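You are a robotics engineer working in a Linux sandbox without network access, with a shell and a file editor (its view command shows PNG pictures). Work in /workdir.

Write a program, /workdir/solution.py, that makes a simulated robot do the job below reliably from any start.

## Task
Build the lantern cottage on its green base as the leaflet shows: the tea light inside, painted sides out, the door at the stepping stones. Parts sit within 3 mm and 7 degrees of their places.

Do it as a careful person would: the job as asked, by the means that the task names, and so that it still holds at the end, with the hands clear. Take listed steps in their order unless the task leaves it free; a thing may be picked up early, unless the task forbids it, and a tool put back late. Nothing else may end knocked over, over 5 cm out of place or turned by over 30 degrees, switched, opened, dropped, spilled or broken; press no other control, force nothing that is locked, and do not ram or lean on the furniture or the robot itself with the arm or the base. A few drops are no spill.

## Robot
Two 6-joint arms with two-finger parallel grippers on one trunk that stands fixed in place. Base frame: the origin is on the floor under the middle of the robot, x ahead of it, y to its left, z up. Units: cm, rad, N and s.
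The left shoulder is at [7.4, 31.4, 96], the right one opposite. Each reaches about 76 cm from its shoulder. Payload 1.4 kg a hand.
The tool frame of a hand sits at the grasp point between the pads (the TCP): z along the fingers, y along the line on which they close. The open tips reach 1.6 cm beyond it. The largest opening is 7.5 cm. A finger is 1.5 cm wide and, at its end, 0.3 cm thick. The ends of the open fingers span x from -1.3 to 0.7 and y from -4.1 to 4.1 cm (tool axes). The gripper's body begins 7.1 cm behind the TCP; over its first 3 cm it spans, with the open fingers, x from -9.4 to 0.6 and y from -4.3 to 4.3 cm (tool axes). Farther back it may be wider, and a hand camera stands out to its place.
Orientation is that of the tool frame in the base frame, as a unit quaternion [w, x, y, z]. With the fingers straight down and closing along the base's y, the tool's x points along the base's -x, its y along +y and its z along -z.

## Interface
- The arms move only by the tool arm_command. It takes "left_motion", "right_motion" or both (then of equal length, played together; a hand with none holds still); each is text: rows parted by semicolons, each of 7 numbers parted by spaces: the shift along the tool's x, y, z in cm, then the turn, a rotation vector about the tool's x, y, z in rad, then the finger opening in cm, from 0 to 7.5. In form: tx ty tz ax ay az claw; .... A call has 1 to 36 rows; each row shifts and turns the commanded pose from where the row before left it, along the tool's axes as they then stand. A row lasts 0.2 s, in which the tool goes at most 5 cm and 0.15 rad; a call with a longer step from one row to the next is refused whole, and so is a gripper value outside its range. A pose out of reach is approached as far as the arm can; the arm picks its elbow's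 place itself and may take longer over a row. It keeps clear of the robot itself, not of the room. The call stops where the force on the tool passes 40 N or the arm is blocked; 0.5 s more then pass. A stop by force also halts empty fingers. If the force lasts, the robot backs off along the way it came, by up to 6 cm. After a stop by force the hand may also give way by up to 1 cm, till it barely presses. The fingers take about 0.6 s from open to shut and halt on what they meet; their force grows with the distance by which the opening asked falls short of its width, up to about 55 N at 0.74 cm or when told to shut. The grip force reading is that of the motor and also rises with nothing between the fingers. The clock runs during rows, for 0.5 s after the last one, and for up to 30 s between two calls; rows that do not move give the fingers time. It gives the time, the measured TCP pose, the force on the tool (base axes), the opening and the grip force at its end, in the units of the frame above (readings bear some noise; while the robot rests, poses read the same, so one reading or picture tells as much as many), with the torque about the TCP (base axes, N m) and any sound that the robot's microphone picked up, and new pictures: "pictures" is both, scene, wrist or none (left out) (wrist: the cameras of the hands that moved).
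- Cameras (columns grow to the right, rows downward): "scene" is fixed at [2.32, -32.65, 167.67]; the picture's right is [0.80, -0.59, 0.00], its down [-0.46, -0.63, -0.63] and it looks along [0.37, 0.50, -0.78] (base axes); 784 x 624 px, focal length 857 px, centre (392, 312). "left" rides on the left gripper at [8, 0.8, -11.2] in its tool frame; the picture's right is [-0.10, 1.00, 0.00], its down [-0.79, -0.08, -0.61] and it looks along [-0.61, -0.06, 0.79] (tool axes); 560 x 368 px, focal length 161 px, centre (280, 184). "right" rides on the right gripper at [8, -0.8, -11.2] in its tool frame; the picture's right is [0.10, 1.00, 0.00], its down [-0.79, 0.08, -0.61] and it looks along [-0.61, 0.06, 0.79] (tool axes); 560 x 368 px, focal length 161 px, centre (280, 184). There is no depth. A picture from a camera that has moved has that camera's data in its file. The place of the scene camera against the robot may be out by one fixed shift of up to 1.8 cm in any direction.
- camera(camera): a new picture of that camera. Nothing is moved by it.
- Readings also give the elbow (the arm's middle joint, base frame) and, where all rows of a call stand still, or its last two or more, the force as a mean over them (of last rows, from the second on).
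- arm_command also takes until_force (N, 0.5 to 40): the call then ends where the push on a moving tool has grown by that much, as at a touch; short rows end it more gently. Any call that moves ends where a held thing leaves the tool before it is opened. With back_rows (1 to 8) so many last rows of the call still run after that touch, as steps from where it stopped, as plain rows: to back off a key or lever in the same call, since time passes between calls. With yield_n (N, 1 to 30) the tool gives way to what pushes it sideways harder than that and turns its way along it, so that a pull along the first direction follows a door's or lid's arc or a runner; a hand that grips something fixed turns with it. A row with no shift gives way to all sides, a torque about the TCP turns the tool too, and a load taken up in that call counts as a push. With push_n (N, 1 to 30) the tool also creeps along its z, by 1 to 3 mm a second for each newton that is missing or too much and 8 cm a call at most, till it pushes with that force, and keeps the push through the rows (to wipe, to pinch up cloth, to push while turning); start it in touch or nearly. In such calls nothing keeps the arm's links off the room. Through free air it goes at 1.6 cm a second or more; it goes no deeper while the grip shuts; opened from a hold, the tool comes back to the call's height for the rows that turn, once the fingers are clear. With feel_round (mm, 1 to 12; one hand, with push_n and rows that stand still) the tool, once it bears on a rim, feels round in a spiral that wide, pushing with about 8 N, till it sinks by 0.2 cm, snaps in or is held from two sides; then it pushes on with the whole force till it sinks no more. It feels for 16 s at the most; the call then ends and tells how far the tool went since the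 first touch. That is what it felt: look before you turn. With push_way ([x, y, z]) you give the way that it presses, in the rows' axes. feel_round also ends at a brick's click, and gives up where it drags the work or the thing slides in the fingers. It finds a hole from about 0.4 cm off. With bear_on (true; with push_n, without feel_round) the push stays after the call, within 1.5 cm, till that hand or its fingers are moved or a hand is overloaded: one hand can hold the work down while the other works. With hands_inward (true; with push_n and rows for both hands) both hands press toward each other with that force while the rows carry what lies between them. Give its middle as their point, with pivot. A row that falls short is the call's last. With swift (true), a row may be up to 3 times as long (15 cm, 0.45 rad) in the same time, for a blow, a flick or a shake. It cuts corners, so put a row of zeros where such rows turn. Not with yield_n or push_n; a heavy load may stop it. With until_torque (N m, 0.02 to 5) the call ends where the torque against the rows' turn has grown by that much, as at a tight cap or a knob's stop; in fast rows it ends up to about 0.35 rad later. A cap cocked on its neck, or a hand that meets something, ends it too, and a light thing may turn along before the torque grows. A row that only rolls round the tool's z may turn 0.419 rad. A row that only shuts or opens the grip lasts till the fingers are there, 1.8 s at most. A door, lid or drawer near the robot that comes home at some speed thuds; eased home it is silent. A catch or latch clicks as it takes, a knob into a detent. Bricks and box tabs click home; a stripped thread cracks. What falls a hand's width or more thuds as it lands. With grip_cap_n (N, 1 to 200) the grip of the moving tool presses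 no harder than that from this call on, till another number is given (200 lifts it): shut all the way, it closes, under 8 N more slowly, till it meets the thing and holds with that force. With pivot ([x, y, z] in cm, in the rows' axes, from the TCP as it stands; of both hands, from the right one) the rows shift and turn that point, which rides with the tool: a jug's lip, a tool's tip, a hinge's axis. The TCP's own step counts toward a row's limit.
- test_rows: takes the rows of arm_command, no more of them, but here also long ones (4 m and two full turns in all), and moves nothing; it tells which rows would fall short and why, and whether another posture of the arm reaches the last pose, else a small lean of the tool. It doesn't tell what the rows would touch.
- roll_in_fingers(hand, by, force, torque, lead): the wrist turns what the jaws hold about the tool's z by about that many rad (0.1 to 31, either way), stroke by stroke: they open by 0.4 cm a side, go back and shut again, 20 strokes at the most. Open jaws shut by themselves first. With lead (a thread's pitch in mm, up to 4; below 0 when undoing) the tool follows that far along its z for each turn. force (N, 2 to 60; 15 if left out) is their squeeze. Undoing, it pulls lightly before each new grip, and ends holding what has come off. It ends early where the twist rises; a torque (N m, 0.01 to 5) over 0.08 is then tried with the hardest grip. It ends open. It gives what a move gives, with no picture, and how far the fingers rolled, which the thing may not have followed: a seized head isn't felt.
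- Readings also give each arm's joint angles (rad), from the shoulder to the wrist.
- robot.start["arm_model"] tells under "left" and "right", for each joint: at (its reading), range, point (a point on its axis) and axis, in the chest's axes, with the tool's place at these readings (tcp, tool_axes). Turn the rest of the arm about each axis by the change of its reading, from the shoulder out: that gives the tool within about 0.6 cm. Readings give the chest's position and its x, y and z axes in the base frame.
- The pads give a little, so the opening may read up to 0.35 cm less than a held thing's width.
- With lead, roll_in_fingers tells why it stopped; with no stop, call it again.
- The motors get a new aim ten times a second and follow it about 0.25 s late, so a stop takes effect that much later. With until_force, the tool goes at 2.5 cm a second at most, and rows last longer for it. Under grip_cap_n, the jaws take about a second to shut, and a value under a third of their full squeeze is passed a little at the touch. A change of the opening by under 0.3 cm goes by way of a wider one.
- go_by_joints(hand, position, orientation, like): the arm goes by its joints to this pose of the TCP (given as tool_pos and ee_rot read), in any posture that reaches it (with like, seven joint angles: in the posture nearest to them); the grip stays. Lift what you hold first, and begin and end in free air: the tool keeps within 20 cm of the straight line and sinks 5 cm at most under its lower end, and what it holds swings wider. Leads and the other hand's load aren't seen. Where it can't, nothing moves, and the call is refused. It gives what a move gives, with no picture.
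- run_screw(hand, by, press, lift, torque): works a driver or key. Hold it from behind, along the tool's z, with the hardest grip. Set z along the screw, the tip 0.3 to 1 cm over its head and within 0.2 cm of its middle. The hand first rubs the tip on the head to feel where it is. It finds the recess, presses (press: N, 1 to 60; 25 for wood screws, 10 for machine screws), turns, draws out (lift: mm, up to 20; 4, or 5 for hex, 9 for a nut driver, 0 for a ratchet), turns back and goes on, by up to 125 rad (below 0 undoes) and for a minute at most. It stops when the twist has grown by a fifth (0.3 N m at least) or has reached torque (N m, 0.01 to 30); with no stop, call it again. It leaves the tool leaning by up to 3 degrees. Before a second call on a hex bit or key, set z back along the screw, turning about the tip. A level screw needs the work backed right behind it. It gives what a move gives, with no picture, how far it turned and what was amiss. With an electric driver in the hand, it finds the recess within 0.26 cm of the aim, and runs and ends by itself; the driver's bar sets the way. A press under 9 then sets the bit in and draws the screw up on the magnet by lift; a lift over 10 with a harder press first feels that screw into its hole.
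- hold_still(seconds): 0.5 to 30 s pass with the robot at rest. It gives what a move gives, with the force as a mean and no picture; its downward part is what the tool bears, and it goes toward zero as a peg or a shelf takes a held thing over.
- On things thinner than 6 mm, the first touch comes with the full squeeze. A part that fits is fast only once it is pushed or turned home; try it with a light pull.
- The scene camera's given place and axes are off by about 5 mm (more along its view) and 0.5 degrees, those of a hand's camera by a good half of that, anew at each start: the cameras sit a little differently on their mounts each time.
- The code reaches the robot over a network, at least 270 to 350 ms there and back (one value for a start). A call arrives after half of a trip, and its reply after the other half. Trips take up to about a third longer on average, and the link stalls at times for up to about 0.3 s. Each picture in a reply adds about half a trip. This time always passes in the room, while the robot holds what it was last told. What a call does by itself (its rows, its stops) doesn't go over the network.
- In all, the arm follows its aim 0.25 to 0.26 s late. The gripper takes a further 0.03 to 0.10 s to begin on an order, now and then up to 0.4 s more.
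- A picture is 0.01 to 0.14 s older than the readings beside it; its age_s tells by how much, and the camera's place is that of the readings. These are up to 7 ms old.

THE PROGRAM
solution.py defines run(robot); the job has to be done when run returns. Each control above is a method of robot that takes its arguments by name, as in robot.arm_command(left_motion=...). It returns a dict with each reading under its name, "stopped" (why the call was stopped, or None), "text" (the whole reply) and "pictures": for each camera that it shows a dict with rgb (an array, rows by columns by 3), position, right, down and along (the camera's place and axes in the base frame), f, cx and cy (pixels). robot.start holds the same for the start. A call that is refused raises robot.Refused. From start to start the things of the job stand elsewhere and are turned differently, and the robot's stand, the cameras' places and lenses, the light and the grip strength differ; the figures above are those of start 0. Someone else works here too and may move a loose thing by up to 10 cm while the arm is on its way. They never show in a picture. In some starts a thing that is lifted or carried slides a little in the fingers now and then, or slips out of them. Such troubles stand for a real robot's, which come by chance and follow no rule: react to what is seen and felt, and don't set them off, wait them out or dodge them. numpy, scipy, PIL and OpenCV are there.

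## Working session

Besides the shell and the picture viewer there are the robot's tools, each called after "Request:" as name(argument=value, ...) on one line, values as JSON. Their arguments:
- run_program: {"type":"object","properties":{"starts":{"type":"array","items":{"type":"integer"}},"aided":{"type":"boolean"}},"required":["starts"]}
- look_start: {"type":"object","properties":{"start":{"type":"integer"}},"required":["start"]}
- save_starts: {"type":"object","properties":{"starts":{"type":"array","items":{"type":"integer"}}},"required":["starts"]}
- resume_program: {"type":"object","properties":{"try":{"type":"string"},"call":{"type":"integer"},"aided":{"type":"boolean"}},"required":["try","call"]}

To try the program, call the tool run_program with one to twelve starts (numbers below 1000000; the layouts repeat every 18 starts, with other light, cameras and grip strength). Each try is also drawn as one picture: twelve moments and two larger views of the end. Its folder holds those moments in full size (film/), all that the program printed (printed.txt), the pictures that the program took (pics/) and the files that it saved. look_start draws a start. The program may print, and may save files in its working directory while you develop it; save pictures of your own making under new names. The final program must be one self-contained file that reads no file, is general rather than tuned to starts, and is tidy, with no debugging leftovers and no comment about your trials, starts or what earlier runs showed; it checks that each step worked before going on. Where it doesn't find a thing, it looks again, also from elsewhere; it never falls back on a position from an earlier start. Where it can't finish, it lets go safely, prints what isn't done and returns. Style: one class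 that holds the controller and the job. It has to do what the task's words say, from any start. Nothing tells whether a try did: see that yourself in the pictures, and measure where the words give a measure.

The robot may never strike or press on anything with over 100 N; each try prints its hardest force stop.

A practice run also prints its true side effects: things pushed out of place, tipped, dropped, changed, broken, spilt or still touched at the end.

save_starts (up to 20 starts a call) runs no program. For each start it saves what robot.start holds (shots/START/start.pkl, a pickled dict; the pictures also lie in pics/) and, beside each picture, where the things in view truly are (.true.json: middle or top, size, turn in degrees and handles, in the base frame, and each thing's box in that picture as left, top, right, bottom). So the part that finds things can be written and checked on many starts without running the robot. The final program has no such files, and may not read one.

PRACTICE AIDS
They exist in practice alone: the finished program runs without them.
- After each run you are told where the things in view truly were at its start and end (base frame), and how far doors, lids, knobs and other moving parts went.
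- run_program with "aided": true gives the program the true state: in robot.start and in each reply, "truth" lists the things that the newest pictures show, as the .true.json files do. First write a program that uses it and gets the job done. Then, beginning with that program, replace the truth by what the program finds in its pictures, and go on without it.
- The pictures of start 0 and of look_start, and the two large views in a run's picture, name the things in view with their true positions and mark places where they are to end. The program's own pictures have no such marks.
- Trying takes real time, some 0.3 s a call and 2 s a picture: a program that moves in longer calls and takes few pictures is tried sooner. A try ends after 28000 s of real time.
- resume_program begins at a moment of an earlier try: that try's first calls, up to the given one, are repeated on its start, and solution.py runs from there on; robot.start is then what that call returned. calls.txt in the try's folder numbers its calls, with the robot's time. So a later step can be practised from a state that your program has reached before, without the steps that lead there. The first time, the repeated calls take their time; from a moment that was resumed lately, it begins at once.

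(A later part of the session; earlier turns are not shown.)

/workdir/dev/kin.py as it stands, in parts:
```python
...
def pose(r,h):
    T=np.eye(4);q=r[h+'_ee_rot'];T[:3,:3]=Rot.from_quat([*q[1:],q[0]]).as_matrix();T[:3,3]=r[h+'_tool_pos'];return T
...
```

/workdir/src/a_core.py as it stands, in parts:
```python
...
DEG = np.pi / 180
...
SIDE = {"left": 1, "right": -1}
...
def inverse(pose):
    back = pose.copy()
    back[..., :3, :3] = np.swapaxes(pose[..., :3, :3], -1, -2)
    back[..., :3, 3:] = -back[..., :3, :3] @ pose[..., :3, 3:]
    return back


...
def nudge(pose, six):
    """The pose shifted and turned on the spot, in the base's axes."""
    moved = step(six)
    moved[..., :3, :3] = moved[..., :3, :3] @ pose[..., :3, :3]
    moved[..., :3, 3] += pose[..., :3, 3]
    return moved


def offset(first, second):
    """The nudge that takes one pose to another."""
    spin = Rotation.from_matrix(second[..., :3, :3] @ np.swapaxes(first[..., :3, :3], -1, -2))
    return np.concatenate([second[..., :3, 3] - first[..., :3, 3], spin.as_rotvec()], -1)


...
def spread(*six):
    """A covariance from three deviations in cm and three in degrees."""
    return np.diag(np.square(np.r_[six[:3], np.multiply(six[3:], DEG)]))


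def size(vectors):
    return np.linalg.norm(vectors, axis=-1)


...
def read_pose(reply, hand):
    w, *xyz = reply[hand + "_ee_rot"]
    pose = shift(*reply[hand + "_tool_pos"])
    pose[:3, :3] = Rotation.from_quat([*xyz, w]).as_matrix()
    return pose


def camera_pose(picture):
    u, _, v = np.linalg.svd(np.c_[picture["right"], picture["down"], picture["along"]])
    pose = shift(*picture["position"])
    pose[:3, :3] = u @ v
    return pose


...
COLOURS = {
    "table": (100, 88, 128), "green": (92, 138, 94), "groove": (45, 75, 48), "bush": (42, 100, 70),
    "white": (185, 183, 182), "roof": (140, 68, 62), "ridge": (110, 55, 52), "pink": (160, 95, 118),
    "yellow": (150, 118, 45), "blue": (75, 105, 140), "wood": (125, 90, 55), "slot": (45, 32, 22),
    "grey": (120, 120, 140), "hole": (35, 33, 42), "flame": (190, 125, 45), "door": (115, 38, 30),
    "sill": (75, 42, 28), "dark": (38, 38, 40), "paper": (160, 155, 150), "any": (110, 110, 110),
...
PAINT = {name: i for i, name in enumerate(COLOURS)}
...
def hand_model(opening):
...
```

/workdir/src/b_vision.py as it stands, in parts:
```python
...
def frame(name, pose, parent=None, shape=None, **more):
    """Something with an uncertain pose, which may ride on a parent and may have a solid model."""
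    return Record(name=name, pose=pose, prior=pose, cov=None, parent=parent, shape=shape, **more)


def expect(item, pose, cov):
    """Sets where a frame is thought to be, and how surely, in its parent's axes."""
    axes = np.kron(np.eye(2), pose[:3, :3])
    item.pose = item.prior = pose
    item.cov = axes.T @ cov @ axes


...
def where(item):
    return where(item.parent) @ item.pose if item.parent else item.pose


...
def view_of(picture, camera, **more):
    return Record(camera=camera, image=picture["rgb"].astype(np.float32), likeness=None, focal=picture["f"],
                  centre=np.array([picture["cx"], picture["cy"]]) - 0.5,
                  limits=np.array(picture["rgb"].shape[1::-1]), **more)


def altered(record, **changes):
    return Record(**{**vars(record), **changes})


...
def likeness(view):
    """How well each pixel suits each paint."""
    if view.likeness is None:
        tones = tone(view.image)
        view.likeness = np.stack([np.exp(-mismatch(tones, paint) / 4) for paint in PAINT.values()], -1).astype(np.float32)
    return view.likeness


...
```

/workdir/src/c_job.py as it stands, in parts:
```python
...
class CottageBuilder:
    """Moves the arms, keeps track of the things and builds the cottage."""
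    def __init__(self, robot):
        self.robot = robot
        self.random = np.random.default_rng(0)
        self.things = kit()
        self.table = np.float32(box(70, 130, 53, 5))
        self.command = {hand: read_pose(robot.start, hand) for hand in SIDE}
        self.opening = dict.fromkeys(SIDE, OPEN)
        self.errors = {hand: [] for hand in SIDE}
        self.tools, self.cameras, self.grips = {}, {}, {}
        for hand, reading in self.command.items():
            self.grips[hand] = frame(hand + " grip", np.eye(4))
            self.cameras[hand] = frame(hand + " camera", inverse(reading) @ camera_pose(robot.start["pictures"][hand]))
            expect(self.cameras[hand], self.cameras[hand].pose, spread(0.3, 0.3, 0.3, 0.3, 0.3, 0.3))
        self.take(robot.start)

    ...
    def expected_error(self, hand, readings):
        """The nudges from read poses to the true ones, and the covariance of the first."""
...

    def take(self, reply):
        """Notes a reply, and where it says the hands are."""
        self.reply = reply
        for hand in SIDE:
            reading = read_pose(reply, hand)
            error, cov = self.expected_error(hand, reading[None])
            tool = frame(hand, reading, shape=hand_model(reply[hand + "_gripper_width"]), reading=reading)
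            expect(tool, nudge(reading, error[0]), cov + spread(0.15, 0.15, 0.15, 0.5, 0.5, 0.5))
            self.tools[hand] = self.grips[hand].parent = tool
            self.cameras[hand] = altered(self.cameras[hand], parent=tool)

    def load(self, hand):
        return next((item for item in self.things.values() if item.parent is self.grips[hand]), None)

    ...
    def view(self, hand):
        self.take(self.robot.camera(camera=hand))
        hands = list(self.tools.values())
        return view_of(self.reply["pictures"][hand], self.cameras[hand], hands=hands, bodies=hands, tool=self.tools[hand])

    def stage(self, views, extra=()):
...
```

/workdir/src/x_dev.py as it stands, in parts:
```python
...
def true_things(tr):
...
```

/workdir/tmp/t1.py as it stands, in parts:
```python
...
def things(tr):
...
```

```bash
cd /workdir; cat src/x_dev.py src/e5.py src/e4.py; cat tmp/s2.py; cat build.sh; cat tmp/pw.py
```

```text
# ================================================================ development harness
import pickle, time, os, traceback
np.set_printoptions(precision=2, suppress=True, linewidth=220)
UNITS = np.array([1, 1, 1, 1 / DEG, 1 / DEG, 1 / DEG])


def true_things(tr):
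    W = {}
    for t in tr:
        n = t['name'].replace('cottage ', '').replace('electric ', '').replace('slotted ', '')
        if n not in MODELS: continue
        T = shift(*t['centre'][:2], t['foot_top_z'][0]) @ turn('z', t['yaw'] * DEG)
        if n == 'base': T = T @ shift(-1.99, 1.19)
        W.setdefault(n, []).append(T)
    return W


class Tap:
    def __init__(s, robot):
        s.r = robot; s.start = robot.start; s.Refused = robot.Refused; s.log = [('start', {}, robot.start)]; s.truth = robot.start.get('truth')
    def __getattr__(s, name):
        def call(**kw):
            r = getattr(s.r, name)(**kw); s.log.append((name, kw, r))
            if r.get('truth'): s.truth = r['truth']
            if r.get('stopped'): print('   STOPPED', r['stopped'])
            for line in r['text'].split('\n'):
                if 'sound' in line or 'heard' in line or 'thud' in line or 'reach' in line: print('   TEXT', line)
            return r
        return call


def draw(view, k=2):
    a = cv2.resize(view.image.astype(np.uint8), None, fx=k, fy=k, interpolation=cv2.INTER_CUBIC)
    m = edge_marks(view, [b.name for b in view.bodies[2:]], 2.5)
    if m is None: return a[:, :, ::-1]
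    edge_errors(view, match_edges(view, m, 2.5), {}, .6)
    for u, h in zip(m.pixel, m.hit / m.weight):
        cv2.circle(a, tuple(np.round(((u + .5) * k - .5) * 16).astype(int).tolist()), 12, (0, 255, 255) if h > .5 else (255, 0, 0), -1, cv2.LINE_AA, 4)
    return a[:, :, ::-1]


def six(v): return '[' + ' '.join('%.2f' % x for x in v * UNITS) + ']'


class Dev(CottageBuilder):
    n = 0; current = None; save = True
    def examine(s, views, wanted=None):
        t = time.process_time(); seen = super().examine(views, wanted)
        for v in views:
            s.n += 1
            if s.save: cv2.imwrite('look%03d.jpg' % s.n, draw(v))
        ld = s.load(v.tool.name); extra = ''
        if ld:
            extra = ' grip ' + six(between(np.eye(4), ld.parent.pose))
            if s.current and s.current[0] is ld:
                w = s.current[1].way; extra += ' rel ' + six(between((where(w.carrier) if w.carrier else np.eye(4)) @ w.seat, where(ld)))
        print('  look', s.n, 'c%d' % (len(s.robot.log) - 1), 't%d' % s.reply['time_s'], 'surp', six(offset(v.tool.prior, v.tool.pose)) + extra,
              ', '.join('%s %d %.2f' % (k, x.length, x.share) for k, x in seen.items() if x.length > 10 and (x.share < .65 or (ld and k == ld.name) or len(views) > 1)),
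              'LOST' * any(i.lost for i in s.things.values()), *[i.name for i in s.things.values() if i.lost], '%.1fs' % (time.process_time() - t))
        return seen
    def find(s, item, views, *a, **k):
        old = where(item); best = super().find(item, views, *a, **k)
        print('   find', item.name, a, k, 'none' if not best else 'merit %d at %s moved %s' % (best.merit, where(item)[:3, 3], six(offset(old, where(item)))))
        return best
    def plan(s, part):
        t = time.process_time(); p = super().plan(part)
        print(' plan', part.name, p.hand, '%.1f' % p.cost, 'way', p.way.index, 'give', between(np.eye(4), p.give)[3:] / DEG, 'grasp', p.grasp[:3, 3], p.grasp[:3, 2], '%.1fs' % (time.process_time() - t))
        return p
    def tr(s, part):
        if s.robot.truth: print('   TRUTH', [(t['centre'], t.get('yaw'), t.get('tilt'), t.get('foot_top_z')) for t in s.robot.truth if part.kind in t['name']])
    def pick(s, part, plan):
        print('PICK', part.name, plan.hand, 'c%d' % (len(s.robot.log) - 1)); s.current = None
        super().pick(part, plan); print('   width', s.reply[plan.hand + '_gripper_width'])
    def place(s, part, plan):
        print('PLACE', part.name, plan.hand, 'way', plan.way.index, 'c%d' % (len(s.robot.log) - 1)); s.current = part, plan
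        super().place(part, plan)
        print('RESULT', part.name, 'held' if s.load(plan.hand) else ('seated' if s.seated(part) else 'table' if not plan.way.carrier else 'NOT SEATED'), '' if s.load(plan.hand) else six(between(plan.way.seat, part.pose))); s.tr(part)
    def gap_to(s, seat, part):
        g = super().gap_to(seat, part); h = part.parent.parent.name
        print('   gap %.2f %.2f' % g, 'lag', six(offset(s.tools[h].reading, s.command[h])), 'F', s.reply[h + '_wrist_force']); s.tr(part)
        return g


def run(robot):
    tap = Tap(robot); t = time.time()
    try:
        b = Dev(tap); b.build()
        print('DONE', [[p.name for p in ps] for ps in b.unfinished()])
    finally:
        print('wall %d cpu %d' % (time.time() - t, time.process_time()))
        pickle.dump(tap.log, open('log.pkl', 'wb'))


def run(robot):
    tap = Tap(robot); b = CottageBuilder(tap)
    try:
        b.take(tap.start)
        for k, (x, y, z, yaw, tilt) in enumerate([(32, 22, 98, -.2, .25), (48, 16, 100, -.1, .5), (38, 36, 95, 0, .3)]):
            for h, sd in SIDE.items():
                b.travel(h, pointing(x, y * sd, z, yaw * sd, tilt))
            for h in SIDE: tap.camera(camera=h)
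            if k == 0: tap.camera(camera='scene')
    finally:
        pickle.dump(tap.log, open('log.pkl', 'wb'))
# offline: survey on recorded lookouts, then plans for every part
import sys,glob
for f in ('a_core','b_vision','c_job','x_dev'): exec(open(f'/workdir/src/{f}.py').read())
class Off(Dev):
    save=False
    def travel(s,hand,goal,opening=None): s.k=getattr(s,'k',-1)+1
    def find(s,*a,**k): return CottageBuilder.find(s,*a,**k)
def survey(run,cls=Off):
    log=pickle.load(open(run+'/log.pkl','rb')); W={}
    for n,kw,r in log:
        for k,v in true_things(r.get('truth') or []).items(): W.setdefault(k,[]).extend(v)
    cams={h:[r for n,kw,r in log if n=='camera' and kw['camera']==h] for h in SIDE}
    class R:
        start=log[0][2]; truth=None; log=[]
        def camera(camera): return cams[camera].pop(0)
    b=cls(R); b.survey(); return b,W
if __name__=='__main__':
  for run in sys.argv[1:]:
    t=time.time(); b,W=survey(run); out=[]
    for n,it in b.things.items():
        if it.kind=='stand' or it.kind not in W: continue
        if it.lost: out.append(n+' LOST'); continue
        d=min((offset(T,where(it)) for T in W[it.kind]),key=lambda d:size(d[:2]))
        yaw=d[5]/DEG
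        if n=='chimney': yaw=(yaw+45)%90-45
        if n=='tea light': yaw=0
        out.append('%s %.1f %d'%(n[:6],size(d[:2]),yaw)+('  <<<<' if size(d[:2])>1.3 or abs(yaw)>6 else ''))
    print(run[-7:],' | '.join(out),'table',b.table.min(0).round(),b.table.max(0).round(),'%.0fs'%(time.time()-t))
#!/bin/bash
cd /workdir; cat src/a_core.py src/b_vision.py src/c_job.py ${1:+src/x_dev.py src/$1.py} > solution.py
import sys,time;sys.path.insert(0,'dev');sys.path.insert(0,'src')
import util
from a_core import *
np.set_printoptions(precision=1,suppress=True,linewidth=200)
def world(s):
    tr=util.truth(s)+util.truth(s+18)+util.truth(s+36);W={}
    for t in tr:
        if 'yaw' not in t or 'door'==t['name'][:4] and 'gable' not in t['name'] or 'stand' in t['name']: continue
        T=shift(*t['centre'][:2],t['foot_top_z'][0])@turn('z',t['yaw']*DEG);n=t['name'].replace('cottage ','').replace('electric ','')
        if n=='wall': continue
        if n=='base': T=T@shift(-1.99,1.19)
        W[n]=(MODELS[n],T)
        if 'gable' in n:
            k=n.split()[0];W[k+' stand']=(MODELS['stand'],T@shift(0,-3.5,-.7));W[k+' wall']=(MODELS['wall'],T@shift(0,-7,0))
    if 'leaflet' not in W: W['leaflet']=(MODELS['leaflet'],shift(max(W['window gable'][1][0,3],W['door gable'][1][0,3])+16,W['base'][1][1,3],74)@turn('z',-np.pi/2))
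    return W
def clear(W,hand,poses,opening):
    b=hand_balls(opening);q,sl=solve(hand,poses);ab,ar=arm_balls(hand,q)
    P=np.concatenate([carry(poses,b[:,:3]),ab],-2);r=np.r_[b[:,3],ar]
    g=P[...,2]-TABLE
    for m,T in W.values(): g=np.minimum(g,distance(m,T,P,8))
    return (g-r).min(-1),sl
def grasps(kind):
    if kind=='wall': spots=[(u,4.9) for u in (-1.2,0,1.2)];yaws=[0,180]
    elif 'gable' in kind: spots=[(0,8.3),(0,7.2),(1.5,6.9),(-1.5,6.9),(2.8,5.7),(-2.8,5.7)];yaws=[0,180]
    elif kind=='roof': spots=[(u,7.95) for u in (-1.5,0,1.5)];yaws=[90,270]
    elif kind=='chimney': spots=[(0,2.)];yaws=[0,90,180,270]
    else: spots=[(0,2.4),(0,2.7)];yaws=range(0,360,20)
    return np.array([(u,z,y,t) for u,z in spots for y in yaws for t in range(-40,81,10)])
def pen(c,sl): return np.maximum(0,6-sl)**2*.15+np.where(sl<2,20,0)+np.maximum(0,1.2-c)**2*4+np.where(c<.1,20,0)
```

```bash
cd /workdir; sed -i 's/log=pickle.load(open(run/data=pickle.load(open(run/; s/for n,kw,r in log:/for n,kw,r in data:/; s/for n,kw,r in log if/for n,kw,r in data if/; s/start=log\[0\]\[2\]/start=data[0][2]/' tmp/s2.py; python tmp/s2.py runs/008_start1 runs/008_start2 2>&1 | tail -30
```

```text
Traceback (most recent call last):
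  File "/workdir/tmp/s2.py", line 19, in <module>
    t=time.time(); b,W=survey(run); out=[]
                       ~~~~~~^^^^^
  File "/workdir/tmp/s2.py", line 16, in survey
    b=cls(R); b.survey(); return b,W
              ~~~~~~~~^^
  File "<string>", line 470, in survey
  File "<string>", line 353, in view
  File "<string>", line 198, in take
  File "<string>", line 137, in read_pose
KeyError: 'left_ee_rot'
```

```bash
cd /workdir; python - <<'E'
import pickle
d=pickle.load(open('runs/008_start1/log.pkl','rb'))
for n,kw,r in d[:8]:
    print(n,{k:str(v)[:30] for k,v in kw.items()},list(r.keys()))
r=[r for n,kw,r in d if n=='camera'][0]
print(r['text']); print({k:v for k,v in r['pictures']['left'].items() if k!='rgb'})
print(d[1][2]['text'])
E
```

```text
start {} ['stopped', 'text', 'time_s', 'left_tool_pos', 'left_ee_rot', 'left_wrist_force', 'left_moment', 'left_gripper_width', 'left_grasp_force', 'left_joint angles', 'left_elbow', 'right_tool_pos', 'right_ee_rot', 'right_wrist_force', 'right_moment', 'right_gripper_width', 'right_grasp_force', 'right_joint angles', 'right_elbow', 'chest position', 'chest axes', 'truth', 'pictures', 'arm_model']
arm_command {'left_motion': '-0.29952 1.02867 0.20304 0.011'} ['stopped', 'text', 'time_s', 'left_tool_pos', 'left_ee_rot', 'left_wrist_force', 'left_moment', 'left_gripper_width', 'left_grasp_force', 'left_joint angles', 'left_elbow', 'right_tool_pos', 'right_ee_rot', 'right_wrist_force', 'right_moment', 'right_gripper_width', 'right_grasp_force', 'right_joint angles', 'right_elbow', "left joints allow a turn about the tool's z of", 'chest position', 'chest axes', 'truth', 'pictures']
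arm_command {'right_motion': '-0.17941 -1.03982 -0.30949 -0.'} ['stopped', 'text', 'time_s', 'left_tool_pos', 'left_ee_rot', 'left_wrist_force', 'left_moment', 'left_gripper_width', 'left_grasp_force', 'left_joint angles', 'left_elbow', 'right_tool_pos', 'right_ee_rot', 'right_wrist_force', 'right_moment', 'right_gripper_width', 'right_grasp_force', 'right_joint angles', 'right_elbow', "right joints allow a turn about the tool's z of", 'chest position', 'chest axes', 'truth', 'pictures']
camera {'camera': 'left'} ['stopped', 'text', 'taken', 'truth', 'pictures']
camera {'camera': 'right'} ['stopped', 'text', 'taken', 'truth', 'pictures']
camera {'camera': 'scene'} ['stopped', 'text', 'taken', 'truth', 'pictures']
arm_command {'left_motion': '-1.21490 -0.27429 0.10335 -0.0'} ['stopped', 'text', 'time_s', 'left_tool_pos', 'left_ee_rot', 'left_wrist_force', 'left_moment', 'left_gripper_width', 'left_grasp_force', 'left_joint angles', 'left_elbow', 'right_tool_pos', 'right_ee_rot', 'right_wrist_force', 'right_moment', 'right_gripper_width', 'right_grasp_force', 'right_joint angles', 'right_elbow', "left joints allow a turn about the tool's z of", 'chest position', 'chest axes', 'truth', 'pictures']
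arm_command {'right_motion': '-1.13004 0.13401 0.09570 0.002'} ['stopped', 'text', 'time_s', 'left_tool_pos', 'left_ee_rot', 'left_wrist_force', 'left_moment', 'left_gripper_width', 'left_grasp_force', 'left_joint angles', 'left_elbow', 'right_tool_pos', 'right_ee_rot', 'right_wrist_force', 'right_moment', 'right_gripper_width', 'right_grasp_force', 'right_joint angles', 'right_elbow', "right joints allow a turn about the tool's z of", 'chest position', 'chest axes', 'truth', 'pictures']
taken
{'position': array([ 21.92,  24.65, 106.89]), 'right': array([0.2883, 0.9573, 0.0228]), 'down': array([ 0.589 , -0.1961,  0.7839]), 'along': array([ 0.755 , -0.2126, -0.6204]), 'f': 161.4, 'cx': 280.0, 'cy': 184.0, 'age_s': 0.037}
time_s: 1.7
left_tool_pos: [32.03, 21.81, 97.98]
left_ee_rot: [0.121, 0.098, 0.988, -0.013]
left_wrist_force: [0.9, 0.1, -0.1]
left_moment: [-0.02, 0.04, 0.0]
left_gripper_width: 7.51
left_grasp_force: 0.1
left_joint angles: [0.304, -0.056, 0.0, 1.866, 1.087, 1.595, 0.103]
left_elbow: [6.5, 29.79, 122.41]
right_tool_pos: [32.07, -9.28, 95.89]
right_ee_rot: [0.0, -0.001, 1.0, 0.003]
right_wrist_force: [-0.3, -0.7, -0.6]
right_moment: [0.02, -0.01, 0.0]
right_gripper_width: 7.51
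right_grasp_force: 0.1
right_joint angles: [0.595, 0.37, 0.0, 1.468, 1.3, 1.566, 0.593]
right_elbow: [15.59, -23.48, 120.59]
left joints allow a turn about the tool's z of: [2.269, -2.094]
chest position: [-0.0, 0.0, 96.0]
chest axes: [[1.0, 0.0, 0.0], [0.0, 1.0, 0.0], [0.0, 0.0, 1.0]]
```

```bash
cd /workdir; python - <<'E'
import pickle,glob
for run in sorted(glob.glob('runs/00[4-7]*'))[-1:]:
    print(run)
    d=pickle.load(open(run+'/log.pkl','rb'))
    for n,kw,r in d[:14]:
        print(n,{k:str(v)[:50] for k,v in kw.items()},list(r['pictures'].keys()), r.get('time_s'))
E
ls runs
```

```text
runs/007_start7
start {} ['scene', 'right', 'left'] 0.0
arm_command {'left_motion': '-0.44506 0.72524 -0.06428 0.01624 -0.02282 0.02005'} [] 2.5
camera {'camera': 'left'} ['left'] None
camera {'camera': 'left'} ['left'] None
arm_command {'right_motion': '-0.12639 -0.33472 -0.06036 -0.01056 -0.02574 -0.01'} [] 6.6
camera {'camera': 'right'} ['right'] None
camera {'camera': 'right'} ['right'] None
arm_command {'left_motion': '0.58402 1.07867 -0.16327 -0.01051 0.02721 -0.03017'} [] 11.4
arm_command {'right_motion': '-0.48873 0.10886 0.20745 -0.01672 0.01429 -0.03261'} [] 17.0
camera {'camera': 'right'} ['right'] None
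arm_command {'right_motion': '-0.02228 -0.00710 0.56482 -0.00049 -0.00176 0.0003'} [] 19.9
camera {'camera': 'right'} ['right'] None
arm_command {'right_motion': '0.09378 0.05358 0.46713 -0.00340 0.00088 0.00338 4'} [] 22.0
camera {'camera': 'right'} ['right'] None
002_start1
003_start4
006_start10
006_start7
007_start25
007_start43
007_start7
008_start0
008_start1
008_start10
008_start11
008_start2
008_start3
008_start4
008_start5
008_start6
008_start7
008_start8
008_start9
009_start12
009_start13
009_start14
009_start15
009_start16
009_start17
009_start18
009_start19
009_start21
009_start22
009_start24
009_start27
```

```bash
cd /workdir; cat > tmp/q1.py <<'E'
import pickle,glob,sys
sys.path.insert(0,'src')
from a_core import *
np.set_printoptions(precision=2,suppress=True,linewidth=200)
for run in ['runs/007_start7','runs/008_start3','runs/006_start10']:
    d=pickle.load(open(run+'/log.pkl','rb'))
    M={h:inverse(read_pose(d[0][2],h))@camera_pose(d[0][2]['pictures'][h]) for h in SIDE}
    out=[]
    for n,kw,r in d[1:]:
        if n!='camera': last=r; continue
        h=kw['camera']
        if h=='scene': continue
        o=offset(read_pose(last,h),camera_pose(r['pictures'][h])@inverse(M[h]))
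        out.append((size(o[:3]),size(o[3:])/DEG))
    print(np.percentile(out,[50,90,100],axis=0).T)
E
python tmp/q1.py
```

```text
[[0.04 0.08 0.15]
 [0.12 0.22 0.29]]
[[0.03 0.06 0.07]
 [0.12 0.17 0.21]]
[[0.06 0.13 0.21]
 [0.1  0.16 0.39]]
```

```bash
cd /workdir; python - <<'E'
p='src/c_job.py'; s=open(p).read()
s=s.replace('''        self.tools, self.cameras, self.grips = {}, {}, {}
        for hand, reading in self.command.items():
            self.grips[hand] = frame(hand + " grip", np.eye(4))
            self.cameras[hand] = frame(hand + " camera", inverse(reading) @ camera_pose(robot.start["pictures"][hand]))
            expect(self.cameras[hand], self.cameras[hand].pose, spread(0.3, 0.3, 0.3, 0.3, 0.3, 0.3))
''','''        self.tools, self.mounts, self.cameras, self.grips = {}, {}, {}, {}
        for hand, reading in self.command.items():
            self.grips[hand] = frame(hand + " grip", np.eye(4))
            self.mounts[hand] = inverse(reading) @ camera_pose(robot.start["pictures"][hand])
            self.cameras[hand] = frame(hand + " camera", self.mounts[hand])
            expect(self.cameras[hand], self.mounts[hand], spread(0.3, 0.3, 0.3, 0.3, 0.3, 0.3))
''')
s=s.replace('''    def take(self, reply):
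        """Notes a reply, and where it says the hands are."""
        self.reply = reply
        for hand in SIDE:
            reading = read_pose(reply, hand)
            error, cov = self.expected_error(hand, reading[None])
            tool = frame(hand, reading, shape=hand_model(reply[hand + "_gripper_width"]), reading=reading)
            expect(tool, nudge(reading, error[0]), cov + spread(0.15, 0.15, 0.15, 0.5, 0.5, 0.5))
            self.tools[hand] = self.grips[hand].parent = tool
            self.cameras[hand] = altered(self.cameras[hand], parent=tool)
''','''    def note(self, hand, reading):
        """Sets up a new frame for a hand from its read pose."""
        error, cov = self.expected_error(hand, reading[None])
        tool = frame(hand, reading, shape=hand_model(self.reply[hand + "_gripper_width"]), reading=reading)
        expect(tool, nudge(reading, error[0]), cov + spread(0.15, 0.15, 0.15, 0.5, 0.5, 0.5))
        self.tools[hand] = self.grips[hand].parent = tool
        self.cameras[hand] = altered(self.cameras[hand], parent=tool)

    def take(self, reply):
        self.reply = reply
        for hand in SIDE:
            self.note(hand, read_pose(reply, hand))
''')
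s=s.replace('''        self.take(self.robot.camera(camera=hand))
        hands = list(self.tools.values())
        return view_of(self.reply["pictures"][hand], self.cameras[hand], hands=hands, bodies=hands, tool=self.tools[hand])
''','''        picture = self.robot.camera(camera=hand)["pictures"][hand]
        self.note(hand, camera_pose(picture) @ inverse(self.mounts[hand]))
        hands = list(self.tools.values())
        return view_of(picture, self.cameras[hand], hands=hands, bodies=hands, tool=self.tools[hand])
''')
open(p,'w').write(s)
E
cat > tmp/s2.py <<'E'
# offline: survey on recorded lookouts, then plans for every part
import sys,glob
for f in ('a_core','b_vision','c_job','x_dev'): exec(compile(open(f'/workdir/src/{f}.py').read(),f'/workdir/src/{f}.py','exec'))
class Off(Dev):
    save=False
    def travel(s,hand,goal,opening=None): s.take(s.robot.cams[hand][0][0])
    def find(s,*a,**k): return CottageBuilder.find(s,*a,**k)
def survey(run,cls=Off):
    data=pickle.load(open(run+'/log.pkl','rb')); W={}
    for n,kw,r in data:
        for k,v in true_things(r.get('truth') or []).items(): W.setdefault(k,[]).extend(v)
    cm={h:[] for h in SIDE}
    for n,kw,r in data:
        if n!='camera': last=r
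        elif kw['camera'] in cm: cm[kw['camera']].append((last,r))
    class R:
        start=data[0][2]; truth=None; log=[]; cams=cm
        def camera(camera): return cm[camera].pop(0)[1]
    b=cls(R); b.survey(); return b,W
if __name__=='__main__':
  for run in sys.argv[1:]:
    t=time.time()
    try: b,W=survey(run)
    except IndexError: print(run,'out of views'); continue
    out=[]
    for n,it in b.things.items():
        if it.kind=='stand' or it.kind not in W: continue
        if it.lost: out.append(n+' LOST'); continue
        d=min((offset(T,where(it)) for T in W[it.kind]),key=lambda d:size(d[:2]))
        yaw=d[5]/DEG
        if n=='chimney': yaw=(yaw+45)%90-45
        if n=='tea light': yaw=0
        out.append('%s %.1f %d'%(n[:6],size(d[:2]),yaw)+('  <<<<' if size(d[:2])>1.3 or abs(yaw)>6 else ''))
    print(run[-7:],' | '.join(out),'table',b.table.min(0).round(),b.table.max(0).round(),'%.0fs'%(time.time()-t))
E
python tmp/s2.py runs/008_start1 runs/008_start2 2>&1 | tail -30
```

```text
  look 4 c-1 t10 surp [0.21 -0.36 -0.94 1.84 4.86 -0.33] base 1070 0.90, window gable's stand 370 0.85, window gable 188 0.86, first wall 231 0.84, door gable's stand 389 0.85, door gable 246 0.88, second wall 228 0.88, roof 718 0.88, leaflet 315 0.81, tea light 142 0.91 LOST chimney 10.9s
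_start1 base 0.3 0 | window 0.4 0 | first  0.4 0 | door g 0.3 0 | second 0.2 0 | roof 0.2 0 | leafle 0.5 0 | tea li 0.3 0 | chimney LOST table [ 31. -41.] [93. 53.] 15s
  look 4 c-1 t11 surp [-0.35 -0.04 -0.92 0.27 -1.02 1.25] base 1262 0.89, window gable's stand 413 0.74, window gable 218 0.40, first wall 266 0.86 LOST door gable's stand door gable second wall roof leaflet tea light chimney 10.0s
_start2 base 0.8 0 | window 35.9 -9  <<<< | first  0.8 0 | door gable LOST | second wall LOST | roof LOST | leaflet LOST | tea light LOST | chimney LOST table [ 25. -32.] [82. 63.] 14s
```

```bash
cd /workdir; cat > tmp/s3.py <<'E'
import sys
sys.argv=sys.argv
exec(open('/workdir/tmp/s2.py').read().split("if __name__")[0])
_fit=fit
def fit(views,free,bodies,stages):
    r=_fit(views,free,bodies,stages)
    print('     fit',len(views),[f.name for f in free][:3],where(free[0])[:3,3],'%d'%(np.arctan2(where(free[0])[1,0],where(free[0])[0,0])/DEG),', '.join('%s %d %.2f'%(k,x.length,x.share) for k,x in r.items()))
    return r
b,W=survey(sys.argv[1])
for k,v in W.items(): print(k,v[0][:3,3],'%d'%(np.arctan2(v[0][1,0],v[0][0,0])/DEG))
E
python tmp/s3.py runs/008_start2 2>&1 | cut -c1-230 | tail -60
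```

```text
     fit 1 ['left camera'] [ 22.02  24.59 106.52] 73 left 177 0.72
     fit 1 ['base'] [47.23 11.49 74.75] 178 base 248 0.87
     fit 1 ['base'] [43.42 13.81 74.45] 0 base 266 0.41
     fit 1 ['base'] [48.16 13.75 73.42] -89 base 120 0.46
     fit 1 ['base'] [43.75 11.33 74.74] 86 base 212 0.33
     fit 1 ['left camera'] [ 36.    17.79 105.82] 79 left 178 0.74
     fit 1 ['base'] [48.58 14.58 72.95] -90 base 314 0.37
     fit 1 ['base'] [47.42 11.12 74.42] 179 base 366 0.90
     fit 1 ['base'] [46.36 10.33 74.04] 86 base 366 0.36
     fit 1 ['base'] [44.19  9.86 74.06] -2 base 357 0.24
     fit 1 ['base'] [47.42 11.12 74.42] 179 base 366 0.90
     fit 1 ['right camera'] [ 21.66 -24.81 107.18] 106 right 162 0.86
     fit 1 ['base'] [45.99 11.24 73.61] 176 base 191 0.91
     fit 1 ['base'] [42.09 13.76 73.95] -3 base 229 0.55
     fit 1 ['base'] [41.14  8.64 75.95] 83 base 262 0.60
     fit 1 ['base'] [43.93 12.22 75.57] -96 base 268 0.58
     fit 1 ['base'] [46.   11.24 73.61] 176 base 193 0.91
     fit 1 ['right camera'] [ 35.42 -18.02 106.26] 100 right 163 0.80
     fit 1 ['base'] [45.82 11.87 74.25] 176 base 484 0.91
     fit 1 ['base'] [47.23 17.73 72.91] -91 base 191 0.19
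     fit 1 ['base'] [43.81 12.02 74.  ] 90 base 0 0.00
     fit 1 ['base'] [43.41 16.14 72.83] 0 base 403 0.28
     fit 1 ['base'] [45.82 11.86 74.25] 176 base 485 0.91
     fit 4 ['base', 'left', 'left'] [45.2  11.66 73.61] 178 base 1258 0.90
     fit 4 ['left', 'left', 'right'] [32.02 21.76 98.06] 167 base 1261 0.90
     fit 4 ["window gable's stand"] [51.37 33.29 73.67] -99 window gable's stand 292 0.70, window gable 222 0.41, first wall 258 0.85
     fit 4 ["window gable's stand"] [51.92 33.3  73.53] 75 window gable's stand 308 0.51, window gable 269 0.28, first wall 181 0.12
     fit 4 ["window gable's stand"] [51.45 33.23 73.62] 170 window gable's stand 278 0.47, window gable 275 0.19, first wall 226 0.14
     fit 4 ["window gable's stand"] [68.79  9.77 73.78] 84 window gable's stand 165 0.17, window gable 143 0.16, first wall 86 0.17
     fit 4 ["door gable's stand"] [ 50.28 -37.12  73.74] 25 door gable's stand 254 0.05, door gable 251 0.07, second wall 230 0.00
     fit 4 ["door gable's stand"] [73.42 -8.74 73.71] 111 door gable's stand 119 0.11, door gable 104 0.26, second wall 63 0.10
     fit 4 ["door gable's stand"] [69.31  6.   73.88] 95 door gable's stand 186 0.22, door gable 142 0.28, second wall 75 0.17
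     fit 4 ["door gable's stand"] [69.44 -0.59 73.93] 179 door gable's stand 175 0.24, door gable 142 0.10, second wall 128 0.24
     fit 4 ['roof'] [67.4  -0.25 73.62] -69 roof 338 0.16
     fit 4 ['roof'] [66.76  0.45 73.84] 116 roof 392 0.18
     fit 4 ['roof'] [66.69 -0.89 73.24] -87 roof 304 0.21
     fit 4 ['roof'] [68.85 -0.46 73.68] 97 roof 317 0.15
     fit 4 ['leaflet'] [74.75  8.17 73.28] -87 leaflet 382 0.52
     fit 4 ['leaflet'] [74.75  8.17 73.28] -87 leaflet 381 0.51
     fit 4 ['leaflet'] [92.43 61.53 73.75] -35 leaflet 496 0.09
     fit 4 ['tea light'] [ 78.54 -11.21  73.94] -105 tea light 35 0.29
     fit 4 ['tea light'] [ 78.58 -11.22  73.94] -61 tea light 35 0.28
     fit 4 ['tea light'] [ 78.61 -11.21  73.94] -136 tea light 36 0.28
     fit 4 ['tea light'] [64.49 25.11 74.  ] 0 tea light 62 0.22
     fit 4 ['chimney'] [61.76 62.89 73.69] 25 chimney 89 0.18
     fit 4 ['chimney'] [61.78 62.91 73.7 ] 114 chimney 89 0.18
     fit 4 ['chimney'] [67.81 62.84 73.91] 13 chimney 77 0.12
     fit 4 ['chimney'] [67.81 62.84 73.91] 103 chimney 77 0.12
     fit 4 ['left', 'left', 'right'] [32.03 21.83 97.93] 167 base 1262 0.89, window gable's stand 413 0.74, window gable 218 0.40, first wall 266 0.86
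  look 4 c-1 t11 surp [-0.35 -0.04 -0.92 0.27 -1.02 1.25] base 1262 0.89, window gable's stand 413 0.74, window gable 218 0.40, first wall 266 0.86 LOST door gable's stand door gable second wall roof leaflet tea light chimney 10.2
base [46.05 11.54 74.  ] 178
door gable [55.6 32.7 74.7] -99
wall [48.7 33.7 74.7] -99
window gable [56.6 -3.3 74.7] -90
roof [36.6 51.1 74. ] -146
chimney [ 50.5 -17.9  74. ] -142
tea light [40.  -1.7 74. ] 161
stand [52.1 33.2 74. ] -99
leaflet [75.1  8.3 74. ] -87
```

```bash
cd /workdir; cat > tmp/s4.py <<'E'
import sys
exec(open('/workdir/tmp/s2.py').read().split("if __name__")[0])
data=pickle.load(open(sys.argv[1]+'/log.pkl','rb'))
pics=[r['pictures'][kw['camera']] for n,kw,r in data if n=='camera' and kw['camera']!='scene'][:4]
rows=[]
C=np.array(list(COLOURS.values()),float)
for p in pics:
    v=view_of(p,None); l=likeness(v); l[...,PAINT['any']]=0
    rows.append(np.concatenate([p['rgb'],(C[l.argmax(-1)]*np.sqrt(l.max(-1))[...,None]).astype(np.uint8)],1))
cv2.imwrite('tmp/a.png',np.concatenate(rows)[:,:,::-1])
E
python tmp/s4.py runs/008_start2
```

```text
(no output)
```

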